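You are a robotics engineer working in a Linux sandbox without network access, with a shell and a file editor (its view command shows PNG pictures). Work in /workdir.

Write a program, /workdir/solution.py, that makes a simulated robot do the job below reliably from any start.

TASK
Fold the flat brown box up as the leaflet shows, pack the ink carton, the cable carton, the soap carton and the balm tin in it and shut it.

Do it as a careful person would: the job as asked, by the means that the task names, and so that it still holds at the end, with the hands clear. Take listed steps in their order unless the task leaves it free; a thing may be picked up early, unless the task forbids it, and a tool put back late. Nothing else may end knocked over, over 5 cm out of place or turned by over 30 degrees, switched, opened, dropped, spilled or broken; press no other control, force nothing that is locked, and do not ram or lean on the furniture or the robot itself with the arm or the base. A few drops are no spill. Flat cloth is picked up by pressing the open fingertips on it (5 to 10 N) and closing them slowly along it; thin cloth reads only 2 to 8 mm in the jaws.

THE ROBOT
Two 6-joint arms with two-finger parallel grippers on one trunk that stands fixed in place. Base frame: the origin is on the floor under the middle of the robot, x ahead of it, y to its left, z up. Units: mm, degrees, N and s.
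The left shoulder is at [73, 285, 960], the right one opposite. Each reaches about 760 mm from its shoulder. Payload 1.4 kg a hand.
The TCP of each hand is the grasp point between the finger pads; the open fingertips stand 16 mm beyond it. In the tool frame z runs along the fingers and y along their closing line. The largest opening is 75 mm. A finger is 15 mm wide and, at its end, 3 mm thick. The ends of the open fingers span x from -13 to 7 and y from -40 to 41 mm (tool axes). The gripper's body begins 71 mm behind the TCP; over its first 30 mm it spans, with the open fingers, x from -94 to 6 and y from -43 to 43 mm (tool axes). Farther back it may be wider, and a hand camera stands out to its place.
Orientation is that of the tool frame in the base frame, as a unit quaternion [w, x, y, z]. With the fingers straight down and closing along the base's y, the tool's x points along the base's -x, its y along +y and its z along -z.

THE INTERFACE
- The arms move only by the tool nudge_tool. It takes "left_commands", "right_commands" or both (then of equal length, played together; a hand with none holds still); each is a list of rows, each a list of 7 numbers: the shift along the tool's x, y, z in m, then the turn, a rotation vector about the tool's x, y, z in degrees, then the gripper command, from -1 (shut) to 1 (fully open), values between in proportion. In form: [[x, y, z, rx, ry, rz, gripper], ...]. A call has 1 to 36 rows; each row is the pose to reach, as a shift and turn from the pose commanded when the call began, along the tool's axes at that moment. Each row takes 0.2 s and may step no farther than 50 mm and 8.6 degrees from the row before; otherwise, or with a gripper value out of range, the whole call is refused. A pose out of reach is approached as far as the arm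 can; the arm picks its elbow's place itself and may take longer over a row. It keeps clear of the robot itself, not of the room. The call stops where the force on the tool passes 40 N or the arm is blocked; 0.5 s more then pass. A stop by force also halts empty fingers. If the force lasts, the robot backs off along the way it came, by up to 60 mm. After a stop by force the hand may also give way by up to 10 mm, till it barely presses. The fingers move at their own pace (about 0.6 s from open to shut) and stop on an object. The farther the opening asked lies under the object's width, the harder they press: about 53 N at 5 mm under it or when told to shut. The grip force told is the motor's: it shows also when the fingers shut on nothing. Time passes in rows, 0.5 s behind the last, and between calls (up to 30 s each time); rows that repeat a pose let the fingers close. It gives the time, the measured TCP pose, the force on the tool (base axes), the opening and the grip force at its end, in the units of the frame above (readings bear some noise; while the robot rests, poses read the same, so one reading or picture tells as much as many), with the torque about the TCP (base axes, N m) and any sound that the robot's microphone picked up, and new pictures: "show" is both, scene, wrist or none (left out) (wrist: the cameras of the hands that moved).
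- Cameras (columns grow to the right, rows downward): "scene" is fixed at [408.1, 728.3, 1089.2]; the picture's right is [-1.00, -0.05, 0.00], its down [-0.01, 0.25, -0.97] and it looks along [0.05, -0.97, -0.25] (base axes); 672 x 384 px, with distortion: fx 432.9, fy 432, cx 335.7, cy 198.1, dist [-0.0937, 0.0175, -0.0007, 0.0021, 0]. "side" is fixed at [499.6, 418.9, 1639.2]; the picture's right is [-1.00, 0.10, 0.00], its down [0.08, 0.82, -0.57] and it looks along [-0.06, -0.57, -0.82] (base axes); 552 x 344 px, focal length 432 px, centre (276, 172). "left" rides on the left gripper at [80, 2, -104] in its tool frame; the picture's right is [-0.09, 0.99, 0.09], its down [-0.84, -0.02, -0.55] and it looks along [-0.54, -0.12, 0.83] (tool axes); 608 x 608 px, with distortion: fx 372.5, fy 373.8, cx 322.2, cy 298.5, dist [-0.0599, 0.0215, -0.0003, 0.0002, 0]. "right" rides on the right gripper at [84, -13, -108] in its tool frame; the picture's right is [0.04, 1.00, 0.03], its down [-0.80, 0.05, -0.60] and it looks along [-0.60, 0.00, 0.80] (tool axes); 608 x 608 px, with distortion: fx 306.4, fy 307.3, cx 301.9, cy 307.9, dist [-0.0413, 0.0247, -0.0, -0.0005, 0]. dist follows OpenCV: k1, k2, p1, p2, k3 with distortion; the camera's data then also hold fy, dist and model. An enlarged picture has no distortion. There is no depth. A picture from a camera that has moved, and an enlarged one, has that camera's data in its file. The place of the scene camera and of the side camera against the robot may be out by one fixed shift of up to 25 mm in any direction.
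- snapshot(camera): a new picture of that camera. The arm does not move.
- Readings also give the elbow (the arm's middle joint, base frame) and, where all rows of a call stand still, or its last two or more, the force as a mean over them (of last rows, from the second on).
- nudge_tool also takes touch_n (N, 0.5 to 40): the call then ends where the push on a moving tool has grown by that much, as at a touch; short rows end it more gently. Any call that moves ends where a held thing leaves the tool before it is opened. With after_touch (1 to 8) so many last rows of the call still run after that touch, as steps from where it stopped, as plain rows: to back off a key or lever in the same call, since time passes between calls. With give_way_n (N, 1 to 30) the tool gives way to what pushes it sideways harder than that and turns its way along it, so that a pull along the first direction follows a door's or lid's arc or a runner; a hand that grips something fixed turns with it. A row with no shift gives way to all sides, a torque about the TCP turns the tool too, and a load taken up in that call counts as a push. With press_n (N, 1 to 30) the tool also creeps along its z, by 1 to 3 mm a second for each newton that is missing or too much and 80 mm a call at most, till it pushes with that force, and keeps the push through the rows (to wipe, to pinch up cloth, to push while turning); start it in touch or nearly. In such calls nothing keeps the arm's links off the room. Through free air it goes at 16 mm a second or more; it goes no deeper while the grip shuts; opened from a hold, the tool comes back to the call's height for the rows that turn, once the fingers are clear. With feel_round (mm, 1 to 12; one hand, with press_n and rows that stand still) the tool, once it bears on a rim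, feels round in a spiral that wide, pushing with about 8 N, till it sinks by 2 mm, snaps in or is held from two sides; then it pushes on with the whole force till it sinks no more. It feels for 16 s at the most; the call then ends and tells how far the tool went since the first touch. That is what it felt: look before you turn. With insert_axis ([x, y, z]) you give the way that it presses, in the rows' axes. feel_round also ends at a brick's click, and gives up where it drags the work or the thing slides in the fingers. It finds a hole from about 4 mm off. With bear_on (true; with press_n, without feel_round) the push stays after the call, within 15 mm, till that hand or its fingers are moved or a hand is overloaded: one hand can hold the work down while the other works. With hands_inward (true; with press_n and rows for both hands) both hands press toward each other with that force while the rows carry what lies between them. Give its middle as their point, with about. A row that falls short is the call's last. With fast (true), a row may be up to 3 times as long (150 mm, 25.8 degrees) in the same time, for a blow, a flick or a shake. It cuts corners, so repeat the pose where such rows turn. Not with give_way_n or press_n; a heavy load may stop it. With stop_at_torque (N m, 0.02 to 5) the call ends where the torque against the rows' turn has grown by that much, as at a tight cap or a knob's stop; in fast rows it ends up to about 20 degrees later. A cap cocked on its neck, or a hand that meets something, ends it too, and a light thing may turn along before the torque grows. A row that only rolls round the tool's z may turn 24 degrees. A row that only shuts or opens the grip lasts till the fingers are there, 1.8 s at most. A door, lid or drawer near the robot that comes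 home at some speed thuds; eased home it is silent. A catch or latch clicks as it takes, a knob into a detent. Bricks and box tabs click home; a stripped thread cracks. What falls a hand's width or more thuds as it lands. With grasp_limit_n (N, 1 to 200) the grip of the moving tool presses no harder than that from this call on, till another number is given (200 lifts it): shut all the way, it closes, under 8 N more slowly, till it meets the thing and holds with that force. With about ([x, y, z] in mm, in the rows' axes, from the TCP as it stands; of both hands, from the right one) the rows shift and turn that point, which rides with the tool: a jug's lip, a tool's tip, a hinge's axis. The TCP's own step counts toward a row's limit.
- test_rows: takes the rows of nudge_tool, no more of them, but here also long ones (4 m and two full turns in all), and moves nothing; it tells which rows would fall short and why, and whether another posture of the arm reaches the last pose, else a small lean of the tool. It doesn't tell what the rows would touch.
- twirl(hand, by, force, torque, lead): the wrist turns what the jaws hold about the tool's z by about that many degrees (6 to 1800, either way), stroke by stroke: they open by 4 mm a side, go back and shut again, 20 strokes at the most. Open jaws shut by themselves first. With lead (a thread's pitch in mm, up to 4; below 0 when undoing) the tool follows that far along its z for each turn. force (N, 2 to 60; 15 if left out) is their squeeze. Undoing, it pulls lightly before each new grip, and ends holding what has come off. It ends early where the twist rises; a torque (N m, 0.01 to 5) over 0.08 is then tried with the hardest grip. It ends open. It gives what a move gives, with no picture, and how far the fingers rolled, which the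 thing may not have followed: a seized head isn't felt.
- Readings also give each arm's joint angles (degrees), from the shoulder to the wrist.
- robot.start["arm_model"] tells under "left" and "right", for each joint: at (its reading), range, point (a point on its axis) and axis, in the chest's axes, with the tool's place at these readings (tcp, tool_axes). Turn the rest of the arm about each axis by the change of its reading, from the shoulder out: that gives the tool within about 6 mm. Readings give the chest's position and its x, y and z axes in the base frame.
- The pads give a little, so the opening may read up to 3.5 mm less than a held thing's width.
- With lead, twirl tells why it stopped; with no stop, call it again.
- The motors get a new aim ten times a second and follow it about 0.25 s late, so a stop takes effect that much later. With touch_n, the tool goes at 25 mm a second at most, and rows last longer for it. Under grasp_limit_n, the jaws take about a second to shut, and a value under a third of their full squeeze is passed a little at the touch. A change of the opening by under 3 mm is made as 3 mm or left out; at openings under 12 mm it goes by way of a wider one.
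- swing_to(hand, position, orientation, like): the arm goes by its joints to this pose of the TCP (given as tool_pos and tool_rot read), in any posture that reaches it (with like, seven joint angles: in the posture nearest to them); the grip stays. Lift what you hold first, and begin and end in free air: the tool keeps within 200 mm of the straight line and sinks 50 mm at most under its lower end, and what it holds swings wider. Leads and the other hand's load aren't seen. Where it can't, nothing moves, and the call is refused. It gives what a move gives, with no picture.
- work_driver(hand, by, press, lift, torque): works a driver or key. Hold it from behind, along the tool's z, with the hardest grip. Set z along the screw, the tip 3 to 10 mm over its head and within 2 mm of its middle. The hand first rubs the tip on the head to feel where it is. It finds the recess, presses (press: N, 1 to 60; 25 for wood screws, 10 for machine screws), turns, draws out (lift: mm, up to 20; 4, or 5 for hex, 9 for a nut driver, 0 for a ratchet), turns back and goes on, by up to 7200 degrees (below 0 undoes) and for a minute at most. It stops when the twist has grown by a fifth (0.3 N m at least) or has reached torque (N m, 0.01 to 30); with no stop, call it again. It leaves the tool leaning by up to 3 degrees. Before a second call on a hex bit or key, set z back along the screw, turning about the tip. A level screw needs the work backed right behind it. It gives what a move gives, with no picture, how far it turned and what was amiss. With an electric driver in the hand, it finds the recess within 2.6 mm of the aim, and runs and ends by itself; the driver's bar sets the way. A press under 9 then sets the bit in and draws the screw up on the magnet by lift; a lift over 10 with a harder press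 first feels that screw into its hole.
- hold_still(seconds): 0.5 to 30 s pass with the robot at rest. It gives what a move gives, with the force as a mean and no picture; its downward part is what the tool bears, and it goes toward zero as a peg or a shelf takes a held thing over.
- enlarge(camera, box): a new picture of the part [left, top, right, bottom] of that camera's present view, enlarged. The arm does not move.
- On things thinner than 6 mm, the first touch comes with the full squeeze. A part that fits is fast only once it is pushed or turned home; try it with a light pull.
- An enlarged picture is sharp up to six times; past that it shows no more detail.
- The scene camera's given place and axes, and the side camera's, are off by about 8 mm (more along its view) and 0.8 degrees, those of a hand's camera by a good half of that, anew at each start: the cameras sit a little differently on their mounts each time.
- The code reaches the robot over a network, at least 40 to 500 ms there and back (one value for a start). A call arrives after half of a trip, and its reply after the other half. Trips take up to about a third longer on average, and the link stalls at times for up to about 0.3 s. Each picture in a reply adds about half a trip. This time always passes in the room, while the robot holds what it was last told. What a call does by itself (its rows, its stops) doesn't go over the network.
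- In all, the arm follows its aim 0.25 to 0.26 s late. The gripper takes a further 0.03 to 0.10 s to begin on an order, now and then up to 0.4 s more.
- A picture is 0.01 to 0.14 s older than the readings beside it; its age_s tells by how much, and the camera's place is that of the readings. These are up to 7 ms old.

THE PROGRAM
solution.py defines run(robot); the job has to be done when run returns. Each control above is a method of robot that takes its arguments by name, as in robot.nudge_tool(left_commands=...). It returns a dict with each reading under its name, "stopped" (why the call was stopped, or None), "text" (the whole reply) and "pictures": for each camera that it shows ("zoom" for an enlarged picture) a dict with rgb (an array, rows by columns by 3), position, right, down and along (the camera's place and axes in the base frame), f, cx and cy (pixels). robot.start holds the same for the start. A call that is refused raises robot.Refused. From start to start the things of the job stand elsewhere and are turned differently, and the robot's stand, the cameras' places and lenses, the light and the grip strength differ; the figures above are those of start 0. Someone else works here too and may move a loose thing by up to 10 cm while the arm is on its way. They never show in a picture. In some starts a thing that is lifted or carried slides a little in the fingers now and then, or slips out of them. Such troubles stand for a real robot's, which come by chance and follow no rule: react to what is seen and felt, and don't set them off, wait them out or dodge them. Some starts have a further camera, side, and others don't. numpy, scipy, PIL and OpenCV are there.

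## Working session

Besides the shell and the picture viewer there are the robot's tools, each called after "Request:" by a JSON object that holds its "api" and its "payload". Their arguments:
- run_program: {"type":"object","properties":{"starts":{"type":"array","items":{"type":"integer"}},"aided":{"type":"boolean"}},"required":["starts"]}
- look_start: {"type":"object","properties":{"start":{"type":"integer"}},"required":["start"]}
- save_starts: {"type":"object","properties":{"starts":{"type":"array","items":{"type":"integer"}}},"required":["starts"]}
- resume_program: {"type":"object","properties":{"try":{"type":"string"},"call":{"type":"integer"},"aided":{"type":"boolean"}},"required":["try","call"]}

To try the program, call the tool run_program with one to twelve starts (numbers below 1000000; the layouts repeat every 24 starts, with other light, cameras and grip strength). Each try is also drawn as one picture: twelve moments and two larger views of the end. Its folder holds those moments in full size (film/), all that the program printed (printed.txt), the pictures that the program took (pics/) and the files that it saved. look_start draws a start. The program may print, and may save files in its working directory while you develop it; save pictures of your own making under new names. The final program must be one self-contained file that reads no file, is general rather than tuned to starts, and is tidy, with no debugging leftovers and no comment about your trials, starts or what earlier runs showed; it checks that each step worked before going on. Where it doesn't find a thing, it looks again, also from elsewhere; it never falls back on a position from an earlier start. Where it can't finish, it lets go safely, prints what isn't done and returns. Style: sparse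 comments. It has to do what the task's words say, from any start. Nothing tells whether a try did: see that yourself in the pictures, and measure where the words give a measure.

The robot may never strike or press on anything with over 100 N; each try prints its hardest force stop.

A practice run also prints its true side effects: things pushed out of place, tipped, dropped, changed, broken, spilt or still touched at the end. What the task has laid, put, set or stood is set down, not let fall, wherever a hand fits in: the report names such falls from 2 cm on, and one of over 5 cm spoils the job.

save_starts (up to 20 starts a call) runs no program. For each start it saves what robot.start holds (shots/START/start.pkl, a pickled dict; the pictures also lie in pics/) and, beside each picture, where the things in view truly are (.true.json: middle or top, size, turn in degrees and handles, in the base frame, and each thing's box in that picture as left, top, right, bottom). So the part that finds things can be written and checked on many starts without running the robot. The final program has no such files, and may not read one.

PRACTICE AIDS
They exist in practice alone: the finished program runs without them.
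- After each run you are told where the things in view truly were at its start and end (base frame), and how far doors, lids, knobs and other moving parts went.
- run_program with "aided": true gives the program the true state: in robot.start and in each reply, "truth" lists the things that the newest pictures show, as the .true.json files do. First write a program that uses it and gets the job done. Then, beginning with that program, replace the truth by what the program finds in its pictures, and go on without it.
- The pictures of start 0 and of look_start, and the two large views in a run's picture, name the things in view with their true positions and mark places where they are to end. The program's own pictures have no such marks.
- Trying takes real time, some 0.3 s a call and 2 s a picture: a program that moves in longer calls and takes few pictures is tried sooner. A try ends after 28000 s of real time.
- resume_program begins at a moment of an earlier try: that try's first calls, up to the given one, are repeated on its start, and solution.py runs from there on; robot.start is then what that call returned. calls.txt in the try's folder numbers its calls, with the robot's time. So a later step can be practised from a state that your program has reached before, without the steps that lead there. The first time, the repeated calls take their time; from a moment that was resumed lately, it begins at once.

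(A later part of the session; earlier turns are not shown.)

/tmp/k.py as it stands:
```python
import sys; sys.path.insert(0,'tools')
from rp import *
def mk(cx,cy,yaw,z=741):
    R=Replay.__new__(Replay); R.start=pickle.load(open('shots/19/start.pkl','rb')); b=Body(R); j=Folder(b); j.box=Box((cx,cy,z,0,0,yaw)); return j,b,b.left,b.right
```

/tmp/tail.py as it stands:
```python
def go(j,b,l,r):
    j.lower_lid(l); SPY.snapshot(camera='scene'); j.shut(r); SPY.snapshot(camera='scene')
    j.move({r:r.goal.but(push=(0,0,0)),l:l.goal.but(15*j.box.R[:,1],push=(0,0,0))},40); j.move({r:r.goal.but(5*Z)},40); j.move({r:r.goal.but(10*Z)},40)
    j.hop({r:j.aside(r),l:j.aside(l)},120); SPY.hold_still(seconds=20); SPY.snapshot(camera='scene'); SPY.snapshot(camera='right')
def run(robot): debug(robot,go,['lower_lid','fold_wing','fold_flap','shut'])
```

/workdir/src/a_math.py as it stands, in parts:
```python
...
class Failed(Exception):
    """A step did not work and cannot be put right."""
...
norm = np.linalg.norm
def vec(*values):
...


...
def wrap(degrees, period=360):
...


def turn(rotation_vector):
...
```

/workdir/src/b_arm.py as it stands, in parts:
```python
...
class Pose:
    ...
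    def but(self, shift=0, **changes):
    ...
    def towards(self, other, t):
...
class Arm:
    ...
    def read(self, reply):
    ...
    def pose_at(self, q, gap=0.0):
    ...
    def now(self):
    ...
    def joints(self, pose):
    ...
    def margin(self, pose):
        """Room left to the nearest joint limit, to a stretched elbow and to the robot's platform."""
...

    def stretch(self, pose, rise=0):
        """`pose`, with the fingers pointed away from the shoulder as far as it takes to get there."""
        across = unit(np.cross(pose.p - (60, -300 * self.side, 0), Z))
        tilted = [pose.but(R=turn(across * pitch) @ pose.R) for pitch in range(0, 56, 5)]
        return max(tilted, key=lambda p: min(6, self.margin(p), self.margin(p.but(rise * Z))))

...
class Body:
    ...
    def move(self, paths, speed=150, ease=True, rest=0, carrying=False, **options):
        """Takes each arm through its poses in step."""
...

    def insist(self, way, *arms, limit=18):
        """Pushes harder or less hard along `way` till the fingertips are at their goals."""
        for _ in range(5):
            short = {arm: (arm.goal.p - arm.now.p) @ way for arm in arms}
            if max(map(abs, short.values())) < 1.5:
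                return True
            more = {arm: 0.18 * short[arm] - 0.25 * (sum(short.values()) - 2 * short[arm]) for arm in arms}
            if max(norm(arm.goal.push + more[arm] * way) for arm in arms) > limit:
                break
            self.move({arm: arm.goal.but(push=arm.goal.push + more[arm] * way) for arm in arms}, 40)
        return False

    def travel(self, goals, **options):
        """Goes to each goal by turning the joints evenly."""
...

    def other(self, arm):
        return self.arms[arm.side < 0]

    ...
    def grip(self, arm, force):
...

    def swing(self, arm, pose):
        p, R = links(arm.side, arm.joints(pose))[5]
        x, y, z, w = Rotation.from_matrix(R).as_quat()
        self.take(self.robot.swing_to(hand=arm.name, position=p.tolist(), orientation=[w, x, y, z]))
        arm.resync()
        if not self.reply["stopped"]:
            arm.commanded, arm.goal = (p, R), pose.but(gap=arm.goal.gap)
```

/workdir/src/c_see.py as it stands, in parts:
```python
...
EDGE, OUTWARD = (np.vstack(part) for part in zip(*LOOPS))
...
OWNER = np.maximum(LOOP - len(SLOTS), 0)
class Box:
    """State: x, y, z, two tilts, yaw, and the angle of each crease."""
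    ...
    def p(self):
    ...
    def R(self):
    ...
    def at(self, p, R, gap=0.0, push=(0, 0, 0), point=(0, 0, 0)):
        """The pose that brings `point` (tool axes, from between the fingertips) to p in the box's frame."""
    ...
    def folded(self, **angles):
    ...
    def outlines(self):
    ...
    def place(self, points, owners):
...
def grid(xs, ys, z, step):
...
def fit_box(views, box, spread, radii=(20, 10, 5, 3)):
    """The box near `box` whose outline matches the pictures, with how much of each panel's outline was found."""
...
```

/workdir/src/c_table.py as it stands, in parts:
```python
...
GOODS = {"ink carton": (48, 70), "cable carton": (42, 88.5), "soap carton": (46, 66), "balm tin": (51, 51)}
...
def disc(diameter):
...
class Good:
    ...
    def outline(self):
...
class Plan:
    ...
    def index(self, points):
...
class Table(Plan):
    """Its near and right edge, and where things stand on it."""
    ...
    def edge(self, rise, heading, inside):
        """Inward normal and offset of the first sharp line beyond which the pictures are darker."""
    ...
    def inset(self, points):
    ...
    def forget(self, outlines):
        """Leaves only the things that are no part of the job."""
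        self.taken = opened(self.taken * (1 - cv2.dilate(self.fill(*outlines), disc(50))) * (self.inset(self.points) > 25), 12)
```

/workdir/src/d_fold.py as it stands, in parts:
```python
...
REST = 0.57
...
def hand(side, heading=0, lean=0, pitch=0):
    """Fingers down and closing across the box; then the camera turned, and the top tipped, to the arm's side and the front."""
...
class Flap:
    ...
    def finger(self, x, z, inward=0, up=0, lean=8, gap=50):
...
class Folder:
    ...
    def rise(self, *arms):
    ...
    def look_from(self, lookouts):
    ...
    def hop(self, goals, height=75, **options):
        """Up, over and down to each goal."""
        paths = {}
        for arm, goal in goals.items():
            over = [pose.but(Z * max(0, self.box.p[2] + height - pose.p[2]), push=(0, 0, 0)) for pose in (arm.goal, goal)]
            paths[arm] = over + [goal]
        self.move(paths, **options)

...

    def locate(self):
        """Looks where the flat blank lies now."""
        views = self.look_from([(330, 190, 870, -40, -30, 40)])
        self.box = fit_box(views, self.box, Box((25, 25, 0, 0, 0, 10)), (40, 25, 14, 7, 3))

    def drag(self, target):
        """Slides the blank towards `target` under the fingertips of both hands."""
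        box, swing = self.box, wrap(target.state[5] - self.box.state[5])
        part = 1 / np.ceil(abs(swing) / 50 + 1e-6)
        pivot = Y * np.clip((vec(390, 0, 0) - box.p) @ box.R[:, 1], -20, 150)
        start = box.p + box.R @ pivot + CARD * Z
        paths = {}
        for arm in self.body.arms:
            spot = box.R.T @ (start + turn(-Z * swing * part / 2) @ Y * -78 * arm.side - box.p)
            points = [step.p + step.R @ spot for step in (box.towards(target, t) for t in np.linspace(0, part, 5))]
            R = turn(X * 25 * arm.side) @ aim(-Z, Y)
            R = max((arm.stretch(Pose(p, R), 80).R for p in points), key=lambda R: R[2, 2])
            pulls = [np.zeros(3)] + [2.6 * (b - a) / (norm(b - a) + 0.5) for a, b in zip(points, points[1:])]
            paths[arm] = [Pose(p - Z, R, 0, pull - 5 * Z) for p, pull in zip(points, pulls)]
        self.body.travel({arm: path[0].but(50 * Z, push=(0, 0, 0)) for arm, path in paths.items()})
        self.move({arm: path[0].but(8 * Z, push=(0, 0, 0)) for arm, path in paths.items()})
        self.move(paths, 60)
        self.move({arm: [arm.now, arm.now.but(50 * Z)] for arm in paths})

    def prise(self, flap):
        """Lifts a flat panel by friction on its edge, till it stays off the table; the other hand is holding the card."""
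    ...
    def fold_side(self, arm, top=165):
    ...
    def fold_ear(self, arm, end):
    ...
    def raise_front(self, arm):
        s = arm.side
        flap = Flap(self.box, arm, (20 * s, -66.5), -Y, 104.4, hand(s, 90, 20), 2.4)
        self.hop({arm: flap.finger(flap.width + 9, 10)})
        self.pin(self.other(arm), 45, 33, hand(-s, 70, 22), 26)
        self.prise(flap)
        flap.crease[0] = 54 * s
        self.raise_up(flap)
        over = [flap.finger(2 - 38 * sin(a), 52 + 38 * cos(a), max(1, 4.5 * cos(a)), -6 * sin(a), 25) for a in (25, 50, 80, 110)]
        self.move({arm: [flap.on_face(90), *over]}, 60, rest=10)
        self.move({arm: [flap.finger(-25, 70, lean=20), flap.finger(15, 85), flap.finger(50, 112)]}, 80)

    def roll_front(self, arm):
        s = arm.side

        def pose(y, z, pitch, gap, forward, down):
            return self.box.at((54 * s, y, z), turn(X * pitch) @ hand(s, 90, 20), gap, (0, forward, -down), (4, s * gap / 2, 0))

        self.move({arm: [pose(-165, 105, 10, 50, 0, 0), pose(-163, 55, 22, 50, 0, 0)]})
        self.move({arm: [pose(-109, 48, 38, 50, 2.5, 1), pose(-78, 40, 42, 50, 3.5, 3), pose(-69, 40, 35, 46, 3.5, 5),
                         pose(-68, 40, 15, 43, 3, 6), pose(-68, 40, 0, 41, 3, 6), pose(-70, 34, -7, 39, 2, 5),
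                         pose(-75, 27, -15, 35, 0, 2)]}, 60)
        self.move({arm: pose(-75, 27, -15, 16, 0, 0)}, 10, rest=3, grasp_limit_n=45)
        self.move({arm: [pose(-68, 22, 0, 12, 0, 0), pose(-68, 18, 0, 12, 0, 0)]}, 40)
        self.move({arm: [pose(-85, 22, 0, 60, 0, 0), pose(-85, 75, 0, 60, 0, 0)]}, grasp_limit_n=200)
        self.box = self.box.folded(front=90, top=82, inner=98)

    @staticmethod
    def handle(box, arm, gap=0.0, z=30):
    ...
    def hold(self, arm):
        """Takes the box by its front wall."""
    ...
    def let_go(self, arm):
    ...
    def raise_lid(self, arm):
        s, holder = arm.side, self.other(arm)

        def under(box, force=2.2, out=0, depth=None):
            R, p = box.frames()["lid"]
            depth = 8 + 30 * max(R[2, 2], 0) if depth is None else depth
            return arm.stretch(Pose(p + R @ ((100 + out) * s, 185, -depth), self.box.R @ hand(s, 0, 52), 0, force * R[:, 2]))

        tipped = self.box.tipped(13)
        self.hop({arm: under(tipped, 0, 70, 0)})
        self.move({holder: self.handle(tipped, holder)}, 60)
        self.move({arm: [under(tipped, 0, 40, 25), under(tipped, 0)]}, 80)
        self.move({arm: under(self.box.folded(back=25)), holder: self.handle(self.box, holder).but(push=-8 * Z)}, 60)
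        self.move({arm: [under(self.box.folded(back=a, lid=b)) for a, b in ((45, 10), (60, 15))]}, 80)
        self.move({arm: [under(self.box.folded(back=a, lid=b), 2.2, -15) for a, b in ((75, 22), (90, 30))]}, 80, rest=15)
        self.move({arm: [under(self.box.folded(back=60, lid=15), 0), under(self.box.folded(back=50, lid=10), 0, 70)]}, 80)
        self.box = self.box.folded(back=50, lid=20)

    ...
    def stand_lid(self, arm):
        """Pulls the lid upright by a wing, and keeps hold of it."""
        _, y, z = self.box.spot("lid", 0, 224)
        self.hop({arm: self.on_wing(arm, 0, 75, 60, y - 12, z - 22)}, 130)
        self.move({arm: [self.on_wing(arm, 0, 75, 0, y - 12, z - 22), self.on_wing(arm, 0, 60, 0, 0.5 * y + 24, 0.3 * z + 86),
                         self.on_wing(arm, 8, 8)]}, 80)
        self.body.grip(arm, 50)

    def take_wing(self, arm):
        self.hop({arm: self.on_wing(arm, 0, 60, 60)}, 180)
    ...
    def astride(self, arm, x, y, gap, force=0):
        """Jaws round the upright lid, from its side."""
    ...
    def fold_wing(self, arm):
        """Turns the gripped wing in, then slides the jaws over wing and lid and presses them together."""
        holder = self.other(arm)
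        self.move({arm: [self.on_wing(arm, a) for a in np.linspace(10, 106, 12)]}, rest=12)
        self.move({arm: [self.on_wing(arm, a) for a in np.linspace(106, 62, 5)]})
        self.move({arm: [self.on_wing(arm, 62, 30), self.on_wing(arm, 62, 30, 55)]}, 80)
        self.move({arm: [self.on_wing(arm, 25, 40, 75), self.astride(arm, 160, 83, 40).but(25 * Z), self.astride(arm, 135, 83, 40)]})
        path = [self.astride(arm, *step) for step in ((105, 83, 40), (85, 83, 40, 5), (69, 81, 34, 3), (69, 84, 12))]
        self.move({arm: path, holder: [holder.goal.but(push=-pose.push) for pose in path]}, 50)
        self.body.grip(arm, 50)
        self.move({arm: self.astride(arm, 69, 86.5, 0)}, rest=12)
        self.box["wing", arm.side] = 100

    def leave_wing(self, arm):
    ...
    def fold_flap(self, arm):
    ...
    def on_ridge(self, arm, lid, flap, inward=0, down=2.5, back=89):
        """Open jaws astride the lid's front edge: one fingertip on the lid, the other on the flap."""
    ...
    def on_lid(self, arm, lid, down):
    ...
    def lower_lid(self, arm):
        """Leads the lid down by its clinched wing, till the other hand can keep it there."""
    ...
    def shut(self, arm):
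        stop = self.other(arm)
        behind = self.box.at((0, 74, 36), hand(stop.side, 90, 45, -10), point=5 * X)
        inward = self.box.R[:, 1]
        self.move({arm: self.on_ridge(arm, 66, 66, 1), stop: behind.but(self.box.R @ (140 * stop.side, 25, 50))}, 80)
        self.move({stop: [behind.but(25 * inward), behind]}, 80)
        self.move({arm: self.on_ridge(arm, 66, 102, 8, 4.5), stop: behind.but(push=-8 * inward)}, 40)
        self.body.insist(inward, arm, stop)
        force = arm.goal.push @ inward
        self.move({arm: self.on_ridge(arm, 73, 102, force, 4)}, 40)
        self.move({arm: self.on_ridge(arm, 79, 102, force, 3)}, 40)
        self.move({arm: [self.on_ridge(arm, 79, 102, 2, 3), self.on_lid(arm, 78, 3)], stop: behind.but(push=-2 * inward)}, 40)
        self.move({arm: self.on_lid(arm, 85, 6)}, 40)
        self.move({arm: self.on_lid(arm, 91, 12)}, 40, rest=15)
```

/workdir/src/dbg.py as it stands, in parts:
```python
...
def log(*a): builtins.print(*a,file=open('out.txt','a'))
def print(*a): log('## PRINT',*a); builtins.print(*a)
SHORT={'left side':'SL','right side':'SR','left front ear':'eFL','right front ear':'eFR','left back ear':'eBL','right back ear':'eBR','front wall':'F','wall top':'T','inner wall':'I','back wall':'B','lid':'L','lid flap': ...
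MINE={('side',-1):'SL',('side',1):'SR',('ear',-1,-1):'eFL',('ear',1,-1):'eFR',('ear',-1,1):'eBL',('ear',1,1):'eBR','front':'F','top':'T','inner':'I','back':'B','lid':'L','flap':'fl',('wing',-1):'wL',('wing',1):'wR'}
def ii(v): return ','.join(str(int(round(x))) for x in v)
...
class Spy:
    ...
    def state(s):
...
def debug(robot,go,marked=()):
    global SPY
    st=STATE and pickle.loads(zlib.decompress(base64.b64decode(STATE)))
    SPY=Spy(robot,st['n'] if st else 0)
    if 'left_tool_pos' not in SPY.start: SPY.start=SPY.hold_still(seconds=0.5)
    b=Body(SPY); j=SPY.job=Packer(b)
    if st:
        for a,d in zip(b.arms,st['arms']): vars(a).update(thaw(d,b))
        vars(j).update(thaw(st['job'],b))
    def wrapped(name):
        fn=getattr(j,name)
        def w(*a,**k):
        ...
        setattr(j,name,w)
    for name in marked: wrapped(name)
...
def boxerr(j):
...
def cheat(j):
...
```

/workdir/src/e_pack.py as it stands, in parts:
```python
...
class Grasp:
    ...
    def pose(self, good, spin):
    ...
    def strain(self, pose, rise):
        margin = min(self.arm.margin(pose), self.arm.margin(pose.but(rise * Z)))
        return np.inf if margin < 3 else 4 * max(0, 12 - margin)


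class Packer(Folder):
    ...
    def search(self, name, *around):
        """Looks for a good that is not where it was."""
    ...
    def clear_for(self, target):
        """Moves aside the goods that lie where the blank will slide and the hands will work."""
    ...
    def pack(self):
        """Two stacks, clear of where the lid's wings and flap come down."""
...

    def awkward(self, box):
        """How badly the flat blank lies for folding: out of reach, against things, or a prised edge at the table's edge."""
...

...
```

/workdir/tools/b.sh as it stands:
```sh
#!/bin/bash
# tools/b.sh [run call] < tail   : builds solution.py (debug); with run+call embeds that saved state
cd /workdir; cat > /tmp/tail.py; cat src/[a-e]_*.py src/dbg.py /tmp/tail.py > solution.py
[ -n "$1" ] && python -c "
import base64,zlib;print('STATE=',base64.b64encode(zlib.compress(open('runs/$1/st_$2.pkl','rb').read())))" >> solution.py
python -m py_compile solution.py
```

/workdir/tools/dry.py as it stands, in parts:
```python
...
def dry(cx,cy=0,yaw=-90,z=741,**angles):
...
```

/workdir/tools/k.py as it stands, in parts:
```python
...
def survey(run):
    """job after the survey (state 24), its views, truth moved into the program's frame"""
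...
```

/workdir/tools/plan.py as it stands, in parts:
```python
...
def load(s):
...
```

View /tmp/m.png

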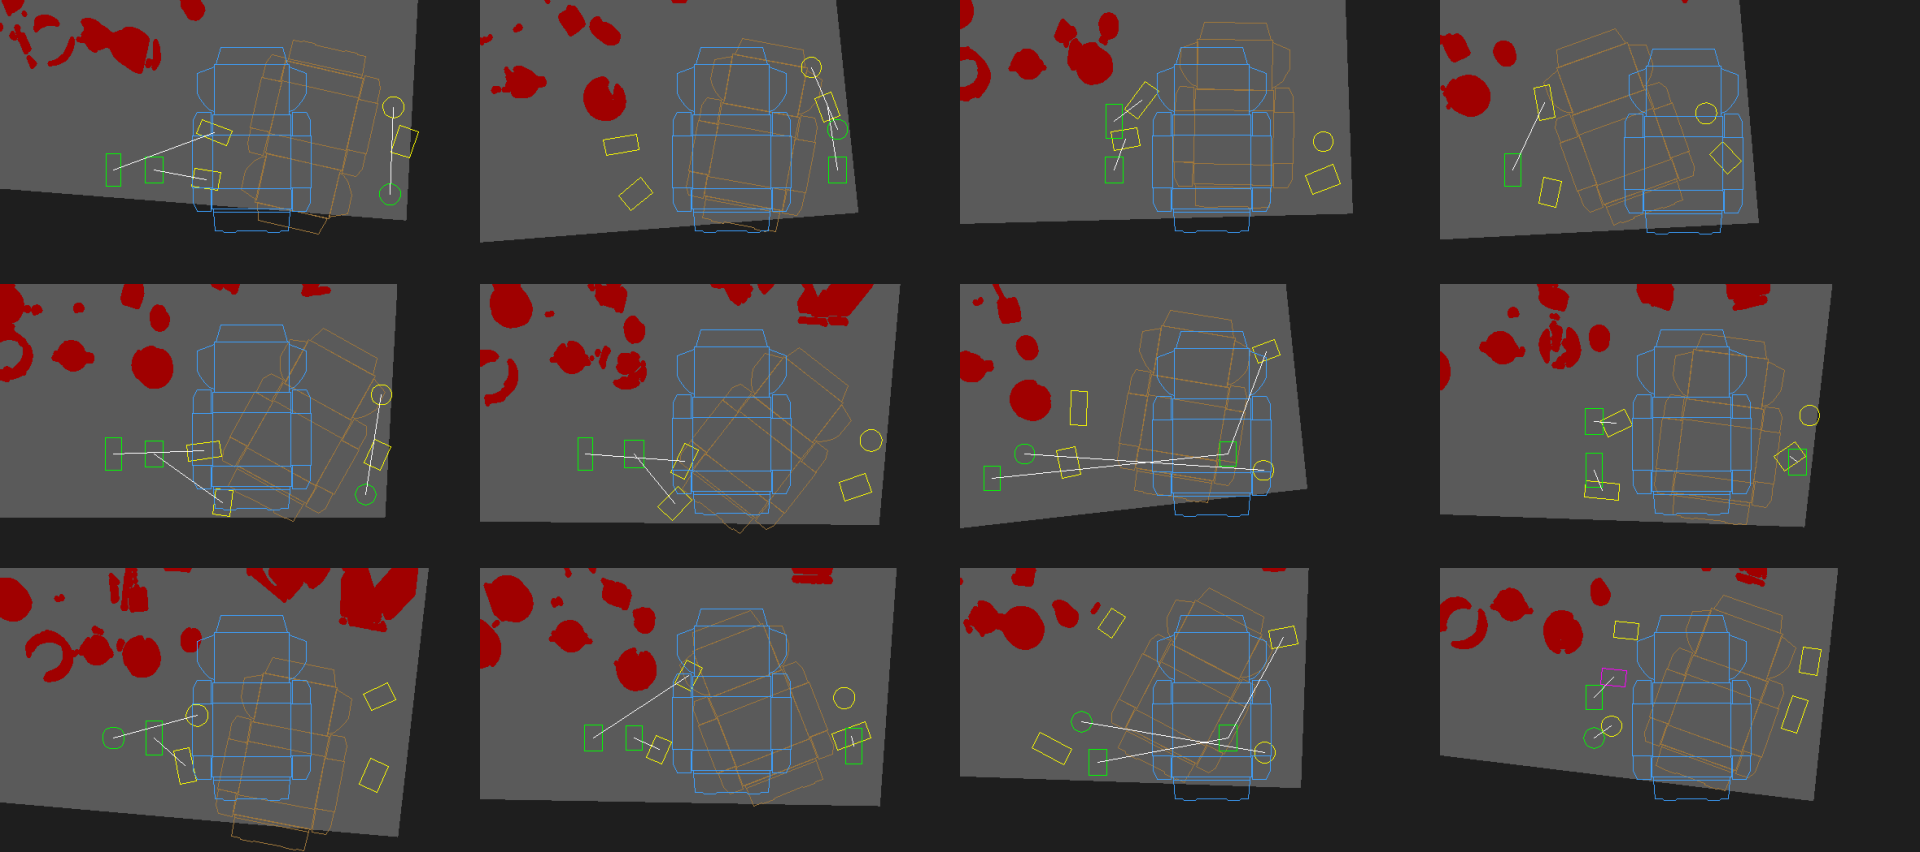

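```bash
cd /workdir && cat > /tmp/s.py <<'E'
import sys; sys.path.insert(0,'/workdir/tools')
from dry import *
import dry as D
D.clear=lambda j,p:((99,''),{})
def t(fn,*a,**k):
    j,b,l,r=dry(*a,**k); b.robot.quiet=True
    try: x=fn(j,l,r); return f'{b.robot.worst[0]}'+(f'/{x:.0f}' if x else '')
    except Failed: return 'X'
def ear(j,a,e): j.fold_ear(a,e); return j.box['ear',a.side,e]/REST
for z in (730,749):
  print('z',z,'  sideL,R earsF L,R earsB L,R frontL,R')
  for cx,cy,yaw in [(x,0,-90) for x in (370,380,390,400,410,420,430)]+[(400,y,-90) for y in (-60,-40,-20,20,40,60)]+[(400,0,-85),(400,0,-95)]:
    k=dict(S=89); a=(cx,cy,yaw,z)
    print(cx,cy,yaw,'|',t(lambda j,l,r:j.fold_side(l),*a),t(lambda j,l,r:j.fold_side(r),*a),'|',t(lambda j,l,r:ear(j,l,-1),*a,**k),t(lambda j,l,r:ear(j,r,-1),*a,**k),'|',t(lambda j,l,r:ear(j,l,1),*a,**k),t(lambda j,l,r:ear(j,r,1),*a,**k),'|',t(lambda j,l,r:(j.raise_front(l),j.roll_front(l))[0],*a,**k),t(lambda j,l,r:(j.raise_front(r),j.roll_front(r))[0],*a,**k))
E
python /tmp/s.py; grep -n "fold_ear\|raise_front\|roll_front" runs/038_start19/out.txt runs/034_start19/out.txt| grep '##' | cut -c1-200
```

```text
z 730   sideL,R earsF L,R earsB L,R frontL,R
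370 0 -90 | 38 38 | 16/158 16/158 | 2/150 2/150 | X X
380 0 -90 | 36 36 | 15/158 15/158 | 3/148 3/148 | X X
390 0 -90 | 35 35 | 14/158 14/158 | 2/148 2/148 | 7 7
400 0 -90 | 33 33 | 13/158 13/158 | 2/148 2/148 | 17 17
410 0 -90 | 32 32 | 11/158 11/158 | 3/146 3/146 | 23 23
420 0 -90 | 30 30 | 10/158 10/158 | 2/146 2/146 | 27 27
430 0 -90 | 28 28 | 9/158 9/158 | 2/146 2/146 | 25 25
400 -60 -90 | 31 28 | 20/158 3/158 | 2/154 3/140 | 17 16
400 -40 -90 | 33 30 | 18/158 6/158 | 2/152 1/144 | 17 17
400 -20 -90 | 34 32 | 15/158 10/158 | 2/150 1/146 | 17 17
400 20 -90 | 32 34 | 10/158 15/158 | 1/146 2/150 | 17 17
400 40 -90 | 30 33 | 6/158 18/158 | 1/144 2/152 | 17 17
400 60 -90 | 28 31 | 3/158 20/158 | 3/140 2/154 | 16 17
400 0 -85 | 31 33 | 19/158 5/158 | 3/152 3/142 | 12 16
400 0 -95 | 33 31 | 5/158 19/158 | 3/142 3/152 | 16 12
z 749   sideL,R earsF L,R earsB L,R frontL,R
370 0 -90 | 37 37 | 16/158 16/158 | 2/150 2/150 | X X
380 0 -90 | 36 36 | 15/158 15/158 | 3/148 3/148 | 3 3
390 0 -90 | 34 34 | 14/158 14/158 | 2/148 2/148 | 9 9
400 0 -90 | 33 33 | 13/158 13/158 | 2/148 2/148 | 18 18
410 0 -90 | 31 31 | 11/158 11/158 | 3/146 3/146 | 27 27
420 0 -90 | 29 29 | 10/158 10/158 | 2/146 2/146 | 26 26
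430 0 -90 | 27 27 | 9/158 9/158 | 2/146 2/146 | 24 24
400 -60 -90 | 30 27 | 20/158 3/158 | 2/154 3/140 | 18 17
400 -40 -90 | 32 29 | 18/158 6/158 | 2/152 1/144 | 18 18
400 -20 -90 | 34 31 | 15/158 10/158 | 2/150 1/146 | 18 18
400 20 -90 | 31 34 | 10/158 15/158 | 1/146 2/150 | 18 18
400 40 -90 | 29 32 | 6/158 18/158 | 1/144 2/152 | 18 18
400 60 -90 | 27 30 | 3/158 20/158 | 3/140 2/154 | 17 18
400 0 -85 | 30 32 | 18/158 5/158 | 3/152 3/142 | 12 18
400 0 -95 | 32 30 | 5/158 18/158 | 3/142 3/152 | 18 12
runs/038_start19/out.txt:5:## > 115 roll_front heard: click, click
runs/038_start19/out.txt:7:## 116 304s roll_front(right) | 398,27,742,-88,0 SL90 SR90 eBL83 eBR85 F90 T80 I99
runs/034_start19/out.txt:56:## 111 289s raise_front(right) | 398,27,742,-88,0 SL89 SR89 eFL89 eFR89 eBL83 eBR85 F48 T54 I13
runs/034_start19/out.txt:62:## > 116 roll_front stopped in row 5 (right hand): the held thing left the tool; the commanded pose is now the measured one
runs/034_start19/out.txt:63:## EXC <run_path>.Failed: a move was cut short: stopped in row 5 (right hand): the held thing left the tool; the commanded pose is now the measured one [('go', 1038), ('w',
```

```bash
cd /workdir && python - <<'E'
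s=open('src/e_pack.py').read()
i=s.index("    def awkward(")
s=s[:i].rstrip()+'''


# ---------------------------------------------------------------- the job

class Job(Packer):
    def awkward(self, box):
        """How badly the flat blank lies for folding: out of reach, against things, or a prised edge at the table's edge."""
        x, y, _, _, _, yaw = box.state[:6]
        cost = 2 * max(0, 391 - x) + max(0, x - 420) / 3 + max(0, abs(y) - 24) / 3 + 3 * max(0, abs(wrap(yaw + 90)) - 2)
        for spot in ((146.5, 0, 0), (20, -171, 0)):
            cost += 2 * max(0, 12 - abs(self.table.inset(box.p + box.R @ spot) - 5))
        return cost + cv2.dilate(self.table.taken, disc(24))[self.table.index(box.place(EDGE, OWNER))].sum()

    def workplace(self):
        spots = grid((384, 440), (-52, 53), self.box.p[2], 4)
        costs = np.array([[self.awkward(Box((*p, 0, 0, -90))) + norm(p - self.box.p) / 50 for p in row] for row in spots])
        return Box((*spots.reshape(-1, 3)[cv2.blur(costs, (5, 5)).argmin()], 0, 0, -90))

    def take_stock(self):
        views = self.survey()
        self.table, self.goods = Table(views, self.box), {}
        for name in GOODS:
            whole = [(300, -360, 0), (600, 420, 0)]
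            if not self.spot(name, views, self.box.p[2], whole, 200):
                self.search(name, *whole)
        self.table.forget(self.box.outlines() + [good.outline() for good in self.goods.values()])

    def lay_out(self):
        target = self.workplace()
        for _ in range(10):
            self.clear_for(target)
            if self.awkward(self.box) < self.awkward(target) + 4 and norm(self.box.p - target.p) < 12:
                return
            self.drag(target)
            self.locate()
        raise Failed("the flat box could not be laid straight")

    def make_tray(self):
        left, right = self.body.arms
        for arm in (right, left):
            self.fold_side(arm)
            self.locate()
        for end in (-1, 1):
            for arm in (left, right):
                self.fold_ear(arm, end)
                self.locate()
        self.raise_front(right)
        self.locate()
        self.roll_front(right)
        self.locate()

    def open_lid(self):
        left, right = self.body.arms
        self.hold(left)
        normal, offset = self.table.edges[0]
        self.box.state[[0, 1, 5]] = np.clip(offset / normal[0] + 80, 345, 365), np.clip(self.box.p[1], -20, 20), -90
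        self.move({left: self.handle(self.box, left)}, 60)
        self.raise_lid(right)
        self.let_go(left)
        self.locate()

    def close_lid(self):
        left, right = self.body.arms
        self.locate()
        self.hold(left)
        self.stand_lid(right)
        self.let_go(left)
        self.take_wing(left)
        self.fold_wing(left)
        self.fold_wing(right)
        self.leave_wing(right)
        self.fold_flap(right)
        self.lower_lid(left)
        self.shut(right)
        self.locate()


'''
s=s.replace('''self.arm.margin(pose.but(rise * Z)))
''','''self.arm.margin(pose.but(rise * Z)),
                     self.arm.margin(pose.but(-80 * pose.R[:, 2])))
''')
open('src/e_pack.py','w').write(s)
s=open('src/c_table.py').read()
s=s.replace('''(self.inset(self.points) > 25), 12)
''','''(self.inset(self.points) > 25), 12)
        self.views = self.seen = self.colours = []
''')
open('src/c_table.py','w').write(s)
E
sed -i 's/Packer(b)/Job(b)/' src/dbg.py tools/rp.py tools/k.py; grep -B12 '^## 116' runs/038_start19/out.txt | cut -c1-200; grep -B12 '^## 111' runs/034_start19/out.txt | cut -c1-220;  sed -n 8,24p runs/038_start19/out.txt | cut -c1-200
```

```text
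112 roll_front R 53,-141,64 d 3,-1,-2 f 2,-4,9 g50 | 398,27,742,-88,0 SL89 SR89 eBL83 eBR85 F48 T54 I13
113 roll_front R 51,-56,24 d 1,2,1 f -1,-1,-6 g34 | 398,27,742,-88,0 SL90 SR90 eBL83 eBR85 F90 T98 I52
114 roll_front R 52,-61,26 d 2,6,0 f -1,-1,-1 g18 | 398,27,742,-88,0 SL90 SR90 eBL83 eBR85 F90 T70 I103
115 roll_front R 52,-62,19 d 2,0,0 f 1,-1,4 g11 | 398,27,742,-88,0 SL90 SR90 eBL83 eBR85 F90 T80 I99
## > 115 roll_front heard: click, click
116 roll_front R 51,-55,77 d 1,0,0 f -1,0,-2 g60 | 398,27,742,-88,0 SL90 SR90 eBL83 eBR85 F90 T80 I99
## 116 304s roll_front(right) | 398,27,742,-88,0 SL90 SR90 eBL83 eBR85 F90 T80 I99
## 100 255s ears | 398,27,743,-88,0 SL89 SR89 eFL87 eFR89 eBL83 eBR85
101 raise_front/hop R 17,-156,13 d 2,-1,-2 f 2,-1,6 g50 | 398,27,743,-88,0 SL89 SR89 eFL87 eFR89 eBL83 eBR85
102 pin/hop L -46,33,11 d -1,0,-1 f -1,0,6 g0 | 398,27,743,-88,0 SL89 SR89 eFL87 eFR89 eBL83 eBR85
103 raise_front/pin L -49,30,-2 d -4,-3,-5 f -1,1,-18 g0 | 398,27,742,-88,0 SL89 SR89 eFL87 eFR89 eBL83 eBR85
104 prise/touch R 19,-155,1 d 4,-1,2 f -2,1,-7 g50 | 398,27,742,-88,0 SL89 SR89 eFL87 eFR89 eBL83 eBR85
105 raise_front/prise L -51,26,-3 d -6,-7,-6 f -1,-3,-16 g0 R 19,-141,2 d 4,5,0 f -1,7,-3 g51 | 398,27,742,-88,0 SL89 SR89 eFL87 eFR89 eBL83 eBR85 I-2
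106 raise_front/prise R 18,-117,63 d 3,11,1 f 0,5,1 g51 | 398,27,742,-88,0 SL89 SR89 eFL87 eFR89 eBL83 eBR85 F17 T25 I14
107 raise_front/prise R 17,-156,32 d 2,1,-2 f 2,-2,8 g50 | 398,27,742,-88,0 SL89 SR89 eFL87 eFR89 eBL83 eBR85 F2 T8
108 raise_front/raise_up R 49,-158,15 d 0,-1,-1 f 1,-1,5 g50 | 398,27,742,-88,0 SL89 SR89 eFL87 eFR89 eBL83 eBR85 F2 T8
109 raise_front/raise_up R 47,-80,97 d -2,5,4 f 0,1,2 g50 | 398,27,742,-88,0 SL89 SR89 eFL87 eFR89 eBL83 eBR85 F50 T23 I10
110 raise_front R 48,-11,48 d -2,0,0 f 1,-1,-3 g50 | 398,27,742,-88,0 SL90 SR90 eFL90 eFR90 eBL83 eBR85 F88 T98 I28
111 raise_front R 50,-92,113 d 1,0,-1 f 0,0,0 g50 | 398,27,742,-88,0 SL89 SR89 eFL89 eFR89 eBL83 eBR85 F48 T54 I13
## 111 289s raise_front(right) | 398,27,742,-88,0 SL89 SR89 eFL89 eFR89 eBL83 eBR85 F48 T54 I13
117 hop R 190,-1,90 d 0,-1,0 f 0,0,0 g0 | 398,27,742,-88,0 SL90 SR90 eBL83 eBR85 F90 T80 I99
118 hold/hop L -55,-65,28 d 0,-2,-2 f -3,0,7 g45 | 394,30,742,-88,0 SL90 SR90 eBL83 eBR85 F90 T80 I99
119 hold/grip L -55,-64,28 d 0,-1,-2 f -2,0,3 g9 | 396,30,743,-88,0 SL90 SR90 eBL83 eBR85 F90 T80 I100
120  L -53,-122,29 d -2,-1,-1 f 1,0,-1 g9 | 337,26,743,-89,0 SL90 SR90 eBL83 eBR85 F90 T80 I100
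## box 340,20,741,-90 err [ 2.7 -6.8  0.  -0.5] sup 0.00 SL90 SR90 eFL90 eFR90 eBL83 eBR85 F90 T80 I99
## 120 316s shifted | 337,26,743,-89,0 SL90 SR90 eBL83 eBR85 F90 T80 I100
121 raise_lid/hop R 171,178,56 d 1,-1,-1 f -1,0,0 g0 | 339,24,744,-89,0 SL90 SR90 eBL83 eBR85 F90 T80 I100
122 raise_lid L -56,-73,29 d -1,-3,-1 f -1,0,2 g9 | 333,24,756,-89,12 SL90 SR90 eBL83 eBR85 F90 T80 I100
123 raise_lid R 101,187,21 d 1,0,0 f 0,0,0 g0 | 336,26,757,-89,12 SL90 eBL83 eBR85 F90 T80 I100
124 raise_lid L -58,-61,27 d -3,2,-3 f -2,-1,-2 g9 R 102,187,18 d 2,-2,0 f -1,-1,1 g0 | 343,26,745,-89,2 SL90 eBL83 eBR85 F90 T81 I100 B12 L7 wR6
125 raise_lid R 105,122,103 d 5,-4,-4 f -3,-1,0 g0 | 343,26,746,-88,3 SL89 SR90 eBL88 eBR88 F90 T81 I99 L9 wR7
126 raise_lid R 88,41,114 d 3,0,-2 f -3,-2,-3 g0 | 339,23,745,-91,2 SL89 SR90 eBL90 eBR90 F90 T81 I99 L24 wR2
127 raise_lid R 171,153,86 d 1,-1,-1 f -2,0,-1 g0 | 339,23,744,-91,1 SL89 SR90 eBL86 eBR86 F90 T81 I99 B44 L10
## 127 337s raise_lid(right) | 339,23,744,-91,1 SL89 SR90 eBL86 eBR86 F90 T81 I99 B44 L10
128 fold_wing/hop R 154,155,149 d 2,0,-1 f 0,0,0 g74 | 339,23,743,-91,1 SL89 SR90 eBL86 F90 T81 I99 B44 L10
129 fold_wing R 119,83,134 d 1,3,0 f 0,0,-1 g9 | 338,23,743,-91,0 SL89 SR90 eBL88 eBR88 F90 T81 I99 L14 wR2
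130 fold_wing/grip R 119,81,134 d 1,1,0 f 0,0,1 g2 | 338,24,743,-91,0 SL89 SR90 eBL88 eBR88 F90 T81 I99 L16 wR8
```

```bash
cd /workdir && python - <<'E'
s=open('src/d_fold.py').read()
i=s.index("    def locate("); k=s.index("    def drag(")
s=s[:i]+'''    def locate(self):
        """Looks where the box lies now, and how its panels stand."""
        views = self.look_from([(330, 190, 870, -40, -30, 40)])
        spread = Box((25, 25, 0, 0, 0, 10, *np.where(self.box.state[6:] == 0, 1, 8)))
        self.box = fit_box(views, self.box, spread, (40, 25, 14, 7, 3))

'''+s[k:]
s=s.replace('''        self.move({arm: [arm.now, arm.now.but(50 * Z)] for arm in paths})
''','''        self.move({arm: [arm.now, arm.now.but(50 * Z)] for arm in paths})
        self.box = box.towards(target, part)
''').replace('''        self.body.travel({arm: path[0].but(50 * Z''','''        self.rise(*paths)
        self.body.travel({arm: path[0].but(50 * Z''').replace("[2.6 * (b - a)","[3.6 * (b - a)")
s=s.replace('''flap.finger(50, 112)]}, 80)
''','''flap.finger(50, 112)]}, 80)
        self.box = self.box.folded(front=48, top=54, inner=13)
''').replace("self.box.folded(back=50, lid=20)","self.box.folded(back=44, lid=10)")
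s=s.replace('''        self.box = self.box.folded(front=90, top=82, inner=98)
''','''        top = self.box.at((10 * s, -62, 52), hand(s, 90, 5))
        self.move({arm: [top.but(20 * Z), top.but(8 * Z)]})
        self.move({arm: [top, top.but(push=-14 * Z), top, top.but(20 * Z)]}, 40)
        self.box = self.box.folded(front=90, top=90, inner=90)
''')
s=s.replace('''(69, 81, 34, 3), (69, 84, 12))]''','''(69, 81, 34, 3), (69, 83, 17))]''').replace('''        self.body.grip(arm, 50)
        self.move({arm: self.astride(arm, 69, 86.5, 0)}, rest=12)
        self.box["wing", arm.side] = 100''','''        self.move({arm: self.astride(arm, 69, 84, 11)}, ease=False, rest=15)
        self.box["wing", arm.side] = 96''')
i=s.index("        self.move({arm: self.on_ridge(arm, 66, 66, 1), stop")
s=s[:i]+'''        self.move({arm: self.on_ridge(arm, 62, 66, 1), stop: behind.but(self.box.R @ (140 * stop.side, 25, 50))}, 80)
        self.move({stop: [behind.but(25 * inward), behind]}, 80)
        self.move({arm: self.on_ridge(arm, 63, 106, 3.5), stop: behind.but(push=-3 * inward)}, 40)
        self.body.insist(inward, arm, stop)
        force = arm.goal.push @ inward
        self.move({arm: self.on_ridge(arm, 71, 106, force)}, 40)
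        self.move({arm: self.on_ridge(arm, 77, 106, force)}, 40)
        self.move({arm: [self.on_ridge(arm, 77, 102, 1), self.on_lid(arm, 78, 3)], stop: behind}, 40)
        self.move({arm: self.on_lid(arm, 90, 3)}, 40)
        self.body.insist(Z, arm)
        self.move({arm: arm.goal, stop: behind.but(20 * inward)}, rest=20)
        self.move({arm: self.on_lid(arm, 90, 0).but(20 * Z)}, 40)
        self.box = self.box.folded(back=88, lid=92, flap=88)


'''
open('src/d_fold.py','w').write(s)
s=open('src/b_arm.py').read()
s=s.replace('''            more = {arm: 0.18 * short[arm] - 0.25 * (sum(short.values()) - 2 * short[arm]) for arm in arms}
''','''            more = {arm: (0.17 + 0.4 * abs(way[2])) * short[arm] + 0.1 * (short[arm] - np.mean([*short.values()])) for arm in arms}
''').replace("limit=18","limit=12")
open('src/b_arm.py','w').write(s)
E
cat >> src/dbg.py <<'E'
def goodlog(j,name):
    t=SPY.T.get(name); g=j.goods[name]; b=SPY.T['flat brown box']
    if t: log('## good',name,ii(g.p),'err',ii([*(g.p-[*t['centre'][:2],t['foot_top_z'][0]]-j.e0[:3]),wrap(g.yaw-t['yaw']-j.e0[3],180)*(not g.round)]),'tilt',t.get('tilt'),'?'*(name not in SPY.fresh),'inbox',ii(turn(-Z*b['yaw'])@(vec(*t['centre'])-b['centre'])))
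def watch(j,limit=99):
    loc,sh=j.locate,j.shift
    def locate(*a,**k):
        exp=Box(j.box.state); r=loc(*a,**k)
        if 'flat brown box' not in SPY.T: log('## box',SPY.n,ii(j.box.state[[0,1,2,5]]),'sup %.2f'%getattr(j.box,'support',0),' '.join(f'{v}{j.box[n]:.0f}' for n,v in MINE.items() if abs(j.box[n])>2.5)); return r
        boxerr(j); inv={v:n for n,v in SHORT.items()}; t=SPY.T['flat brown box']
        if limit<99:
            if norm(j.box.p[:2]-t['centre'][:2]-j.e0[:2])>limit: log('## CHEAT'); cheat(j)
            j.box.state[6:]=exp.state[6:]
            bad=[v for n,v in MINE.items() if inv[v] in SPY.fresh and abs(SPY.T[inv[v]]['now']-exp[n])>30]
            if bad: raise Failed('step went wrong: '+str(bad))
        return r
    def shift(name,places):
        r=sh(name,places)
        if 'flat brown box' in SPY.T: goodlog(j,name)
        else: log('## good',name,ii(j.goods[name].p))
        return r
    j.locate,j.shift=locate,shift
MARKS=['take_stock','shift','pull','search','locate','drag','fold_side','fold_ear','raise_front','roll_front','raise_lid','fold_wing','fold_flap','lower_lid','shut']
E
python tools/plan.py 3 4 8 9
cat > /tmp/t.py <<'E'
import sys; sys.path.insert(0,'/workdir/tools')
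from plan import *
j,b,l,r=load(2); j.box=Box((400,10,741,0,0,-90)); b.robot.quiet=False; b.look=lambda *a:[]
j.locate=lambda *a:j.look_from([(330, 190, 870, -40, -30, 40)])
j.make_tray(); j.open_lid(); j.close_lid(); print(b.robot.t)
E
python /tmp/t.py | grep -E "look_from|gap|^[0-9.]+$|roll_fr"
```

```text
3 @396,20 aw0; cabl:l t20 r0 s4>-24; soap:l t20 r8 s-89>-37; balm:l t30 r0 s0>-13; |; cabl:l t20 r0 s-24>40; ink :l t20 r0 s-22>48; soap:l t20 r0 s-37>48; balm:l t20 r0 s0>40 147s 2s
4 @420,-16 aw0; ink :l t0 r0 s42>11; cabl:l t20 r0 s-53>-7; balm:r t10 r0 s0>-5; |; cabl:l t20 r0 s-7>40; ink :l t20 r0 s11>48; soap:r t20 r0 s-23>-43; balm:r t10 r0 s0>-50 133s 2s
8 @400,-28 aw1; cabl:l t10 r0 s40>20; balm:l t20 r0 s0>0; |; cabl:l t20 r0 s20>40; ink :r t20 r0 s-64>-43; soap:r t10 r0 s-25>-43; balm:l t20 r0 s0>40 109s 2s
9 @416,-16 aw0; soap:l t20 r0 s-1>14; ink :l t20 r0 s-6>-4; cabl:r t20 r0 s-71>0; |; cabl:r t20 r0 s0>-43; ink :l t20 r0 s-4>40; soap:l t20 r0 s14>40; balm:r t20 r0 s0>-43 128s 2s
10 make_tray/fold_side r:35J3 gap 35 body-fA 
11 make_tray/fold_side r:36J3 gap 44 body-fA 
12 look_from/rise l:28J3 r:32J3  
13 look_from/travel l:31J3 r:35J3  
23 make_tray/fold_side l:37J3 gap 35 fB-body 
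24 make_tray/fold_side l:37J3 gap 44 fB-body 
25 look_from/rise l:32J4 r:26J3  
26 look_from/travel l:34J4 r:29J3  Traceback (most recent call last):
  File "/tmp/t.py", line 5, in <module>
    j.make_tray(); j.open_lid(); j.close_lid(); print(b.robot.t)
    ~~~~~~~~~~~^^
  File "<string>", line 1415, in make_tray
  File "<string>", line 980, in fold_ear
  File "<string>", line 898, in hop
  File "<string>", line 255, in move
rp.Failed: the left hand cannot reach [318. 150. 837.]
```

```bash
cd /workdir && python - <<'E'
s=open('src/d_fold.py').read()
s=s.replace('''            over = [pose.but(Z * max(0, self.box.p[2] + height - pose.p[2]), push=(0, 0, 0)) for pose in (arm.goal, goal)]
            paths[arm] = over + [goal]
''','''            a, b = (pose.but(Z * max(0, self.box.p[2] + height - pose.p[2]), push=(0, 0, 0)) for pose in (arm.goal, goal))
            paths[arm] = [a, a.towards(b, 0.5).but(R=arm.between(a, b, 0.5).R), b, goal]
''')
open('src/d_fold.py','w').write(s)
s=open('src/b_arm.py').read()
i=s.index("        paths = {}\n        for arm, goal in goals.items():\n            if arm.margin(goal) < 0.5"); k=s.index("    def other(")
s=s[:i]+'''        self.move({arm: [arm.between(arm.goal, goal, t / 8) for t in range(1, 9)] for arm, goal in goals.items()}, 200, **options)

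'''+s[k:]
s=s.replace('''    def stretch(''','''    def between(self, a, b, t):
        """The pose at which each joint has turned that part of its way from a to b."""
        first, last = self.joints(a), self.joints(b)
        if first is None or last is None:
            raise Failed(f"the {self.name} hand cannot reach {np.round(b.p)}")
        return self.pose_at(first + t * (last - first), a.towards(b, t).gap)

    def stretch(''')
i=s.index("    def swing(")
s=s[:i].rstrip()+"\n\n\n"
open('src/b_arm.py','w').write(s)
E
python /tmp/t.py | grep -E "(look_from.*=)|gap [0-9] |gap 1[0-9]|^[0-9.]+$|roll_fr|hop.*[bmc]:"
```

```text
32 make_tray/fold_ear l:22J6 gap 19 body-body Lf:eFL=2 Lf:SL=0
34 make_tray/fold_ear l:42J3 gap 19 body-body Lf:SL=0
44 make_tray/fold_ear r:24J6 gap 19 body-body Rf:eFR=2 Rf:SR=0
46 make_tray/fold_ear r:40J3 gap 19 body-body Rf:SR=0
56 make_tray/fold_ear l:3J6 gap 10 body-body Lf:eBL=2 Lf:SL=0
57 make_tray/fold_ear l:9J6 gap 10 body-body Lf:SL=1
58 make_tray/fold_ear l:24J3 gap 13 fB-body 
67 make_tray/fold_ear r:3J6 gap 10 body-body Rf:eBR=2 Rf:SR=0
68 make_tray/fold_ear r:9J6 gap 11 body-fB Rf:SR=0
69 make_tray/fold_ear r:21J3 gap 13 body-fA 
82 make_tray/raise_front r:44plat gap 18 body-fB 
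86 make_tray/roll_front r:28plat  
87 make_tray/roll_front r:27plat  Rf:I=0 Rf:F=6 Rf:T=0 Rf:eFR=3
88 make_tray/roll_front r:37J3  Rf:I=0 Rf:eFR=5
89 make_tray/roll_front r:40J3  Rf:I=0 Rf:eFR=3 Rb:I=0
90 make_tray/roll_front r:43J3  Rf:F=4 Rf:I=0 Rb:I=2
91 make_tray/roll_front r:31J3  Rf:I=0
92 make_tray/roll_front r:31J3  Rf:I=1
491.0
```

```bash
cd /workdir; cat > tools/full.txt <<'E'
def go(j,b,l,r):
    watch(j,7); j.take_stock(); boxerr(j); j.lay_out(); j.make_tray(); j.open_lid(); j.pack(); j.close_lid()
def run(robot): debug(robot,go,MARKS)
E
tools/b.sh < tools/full.txt
```

```text
(no output)
```

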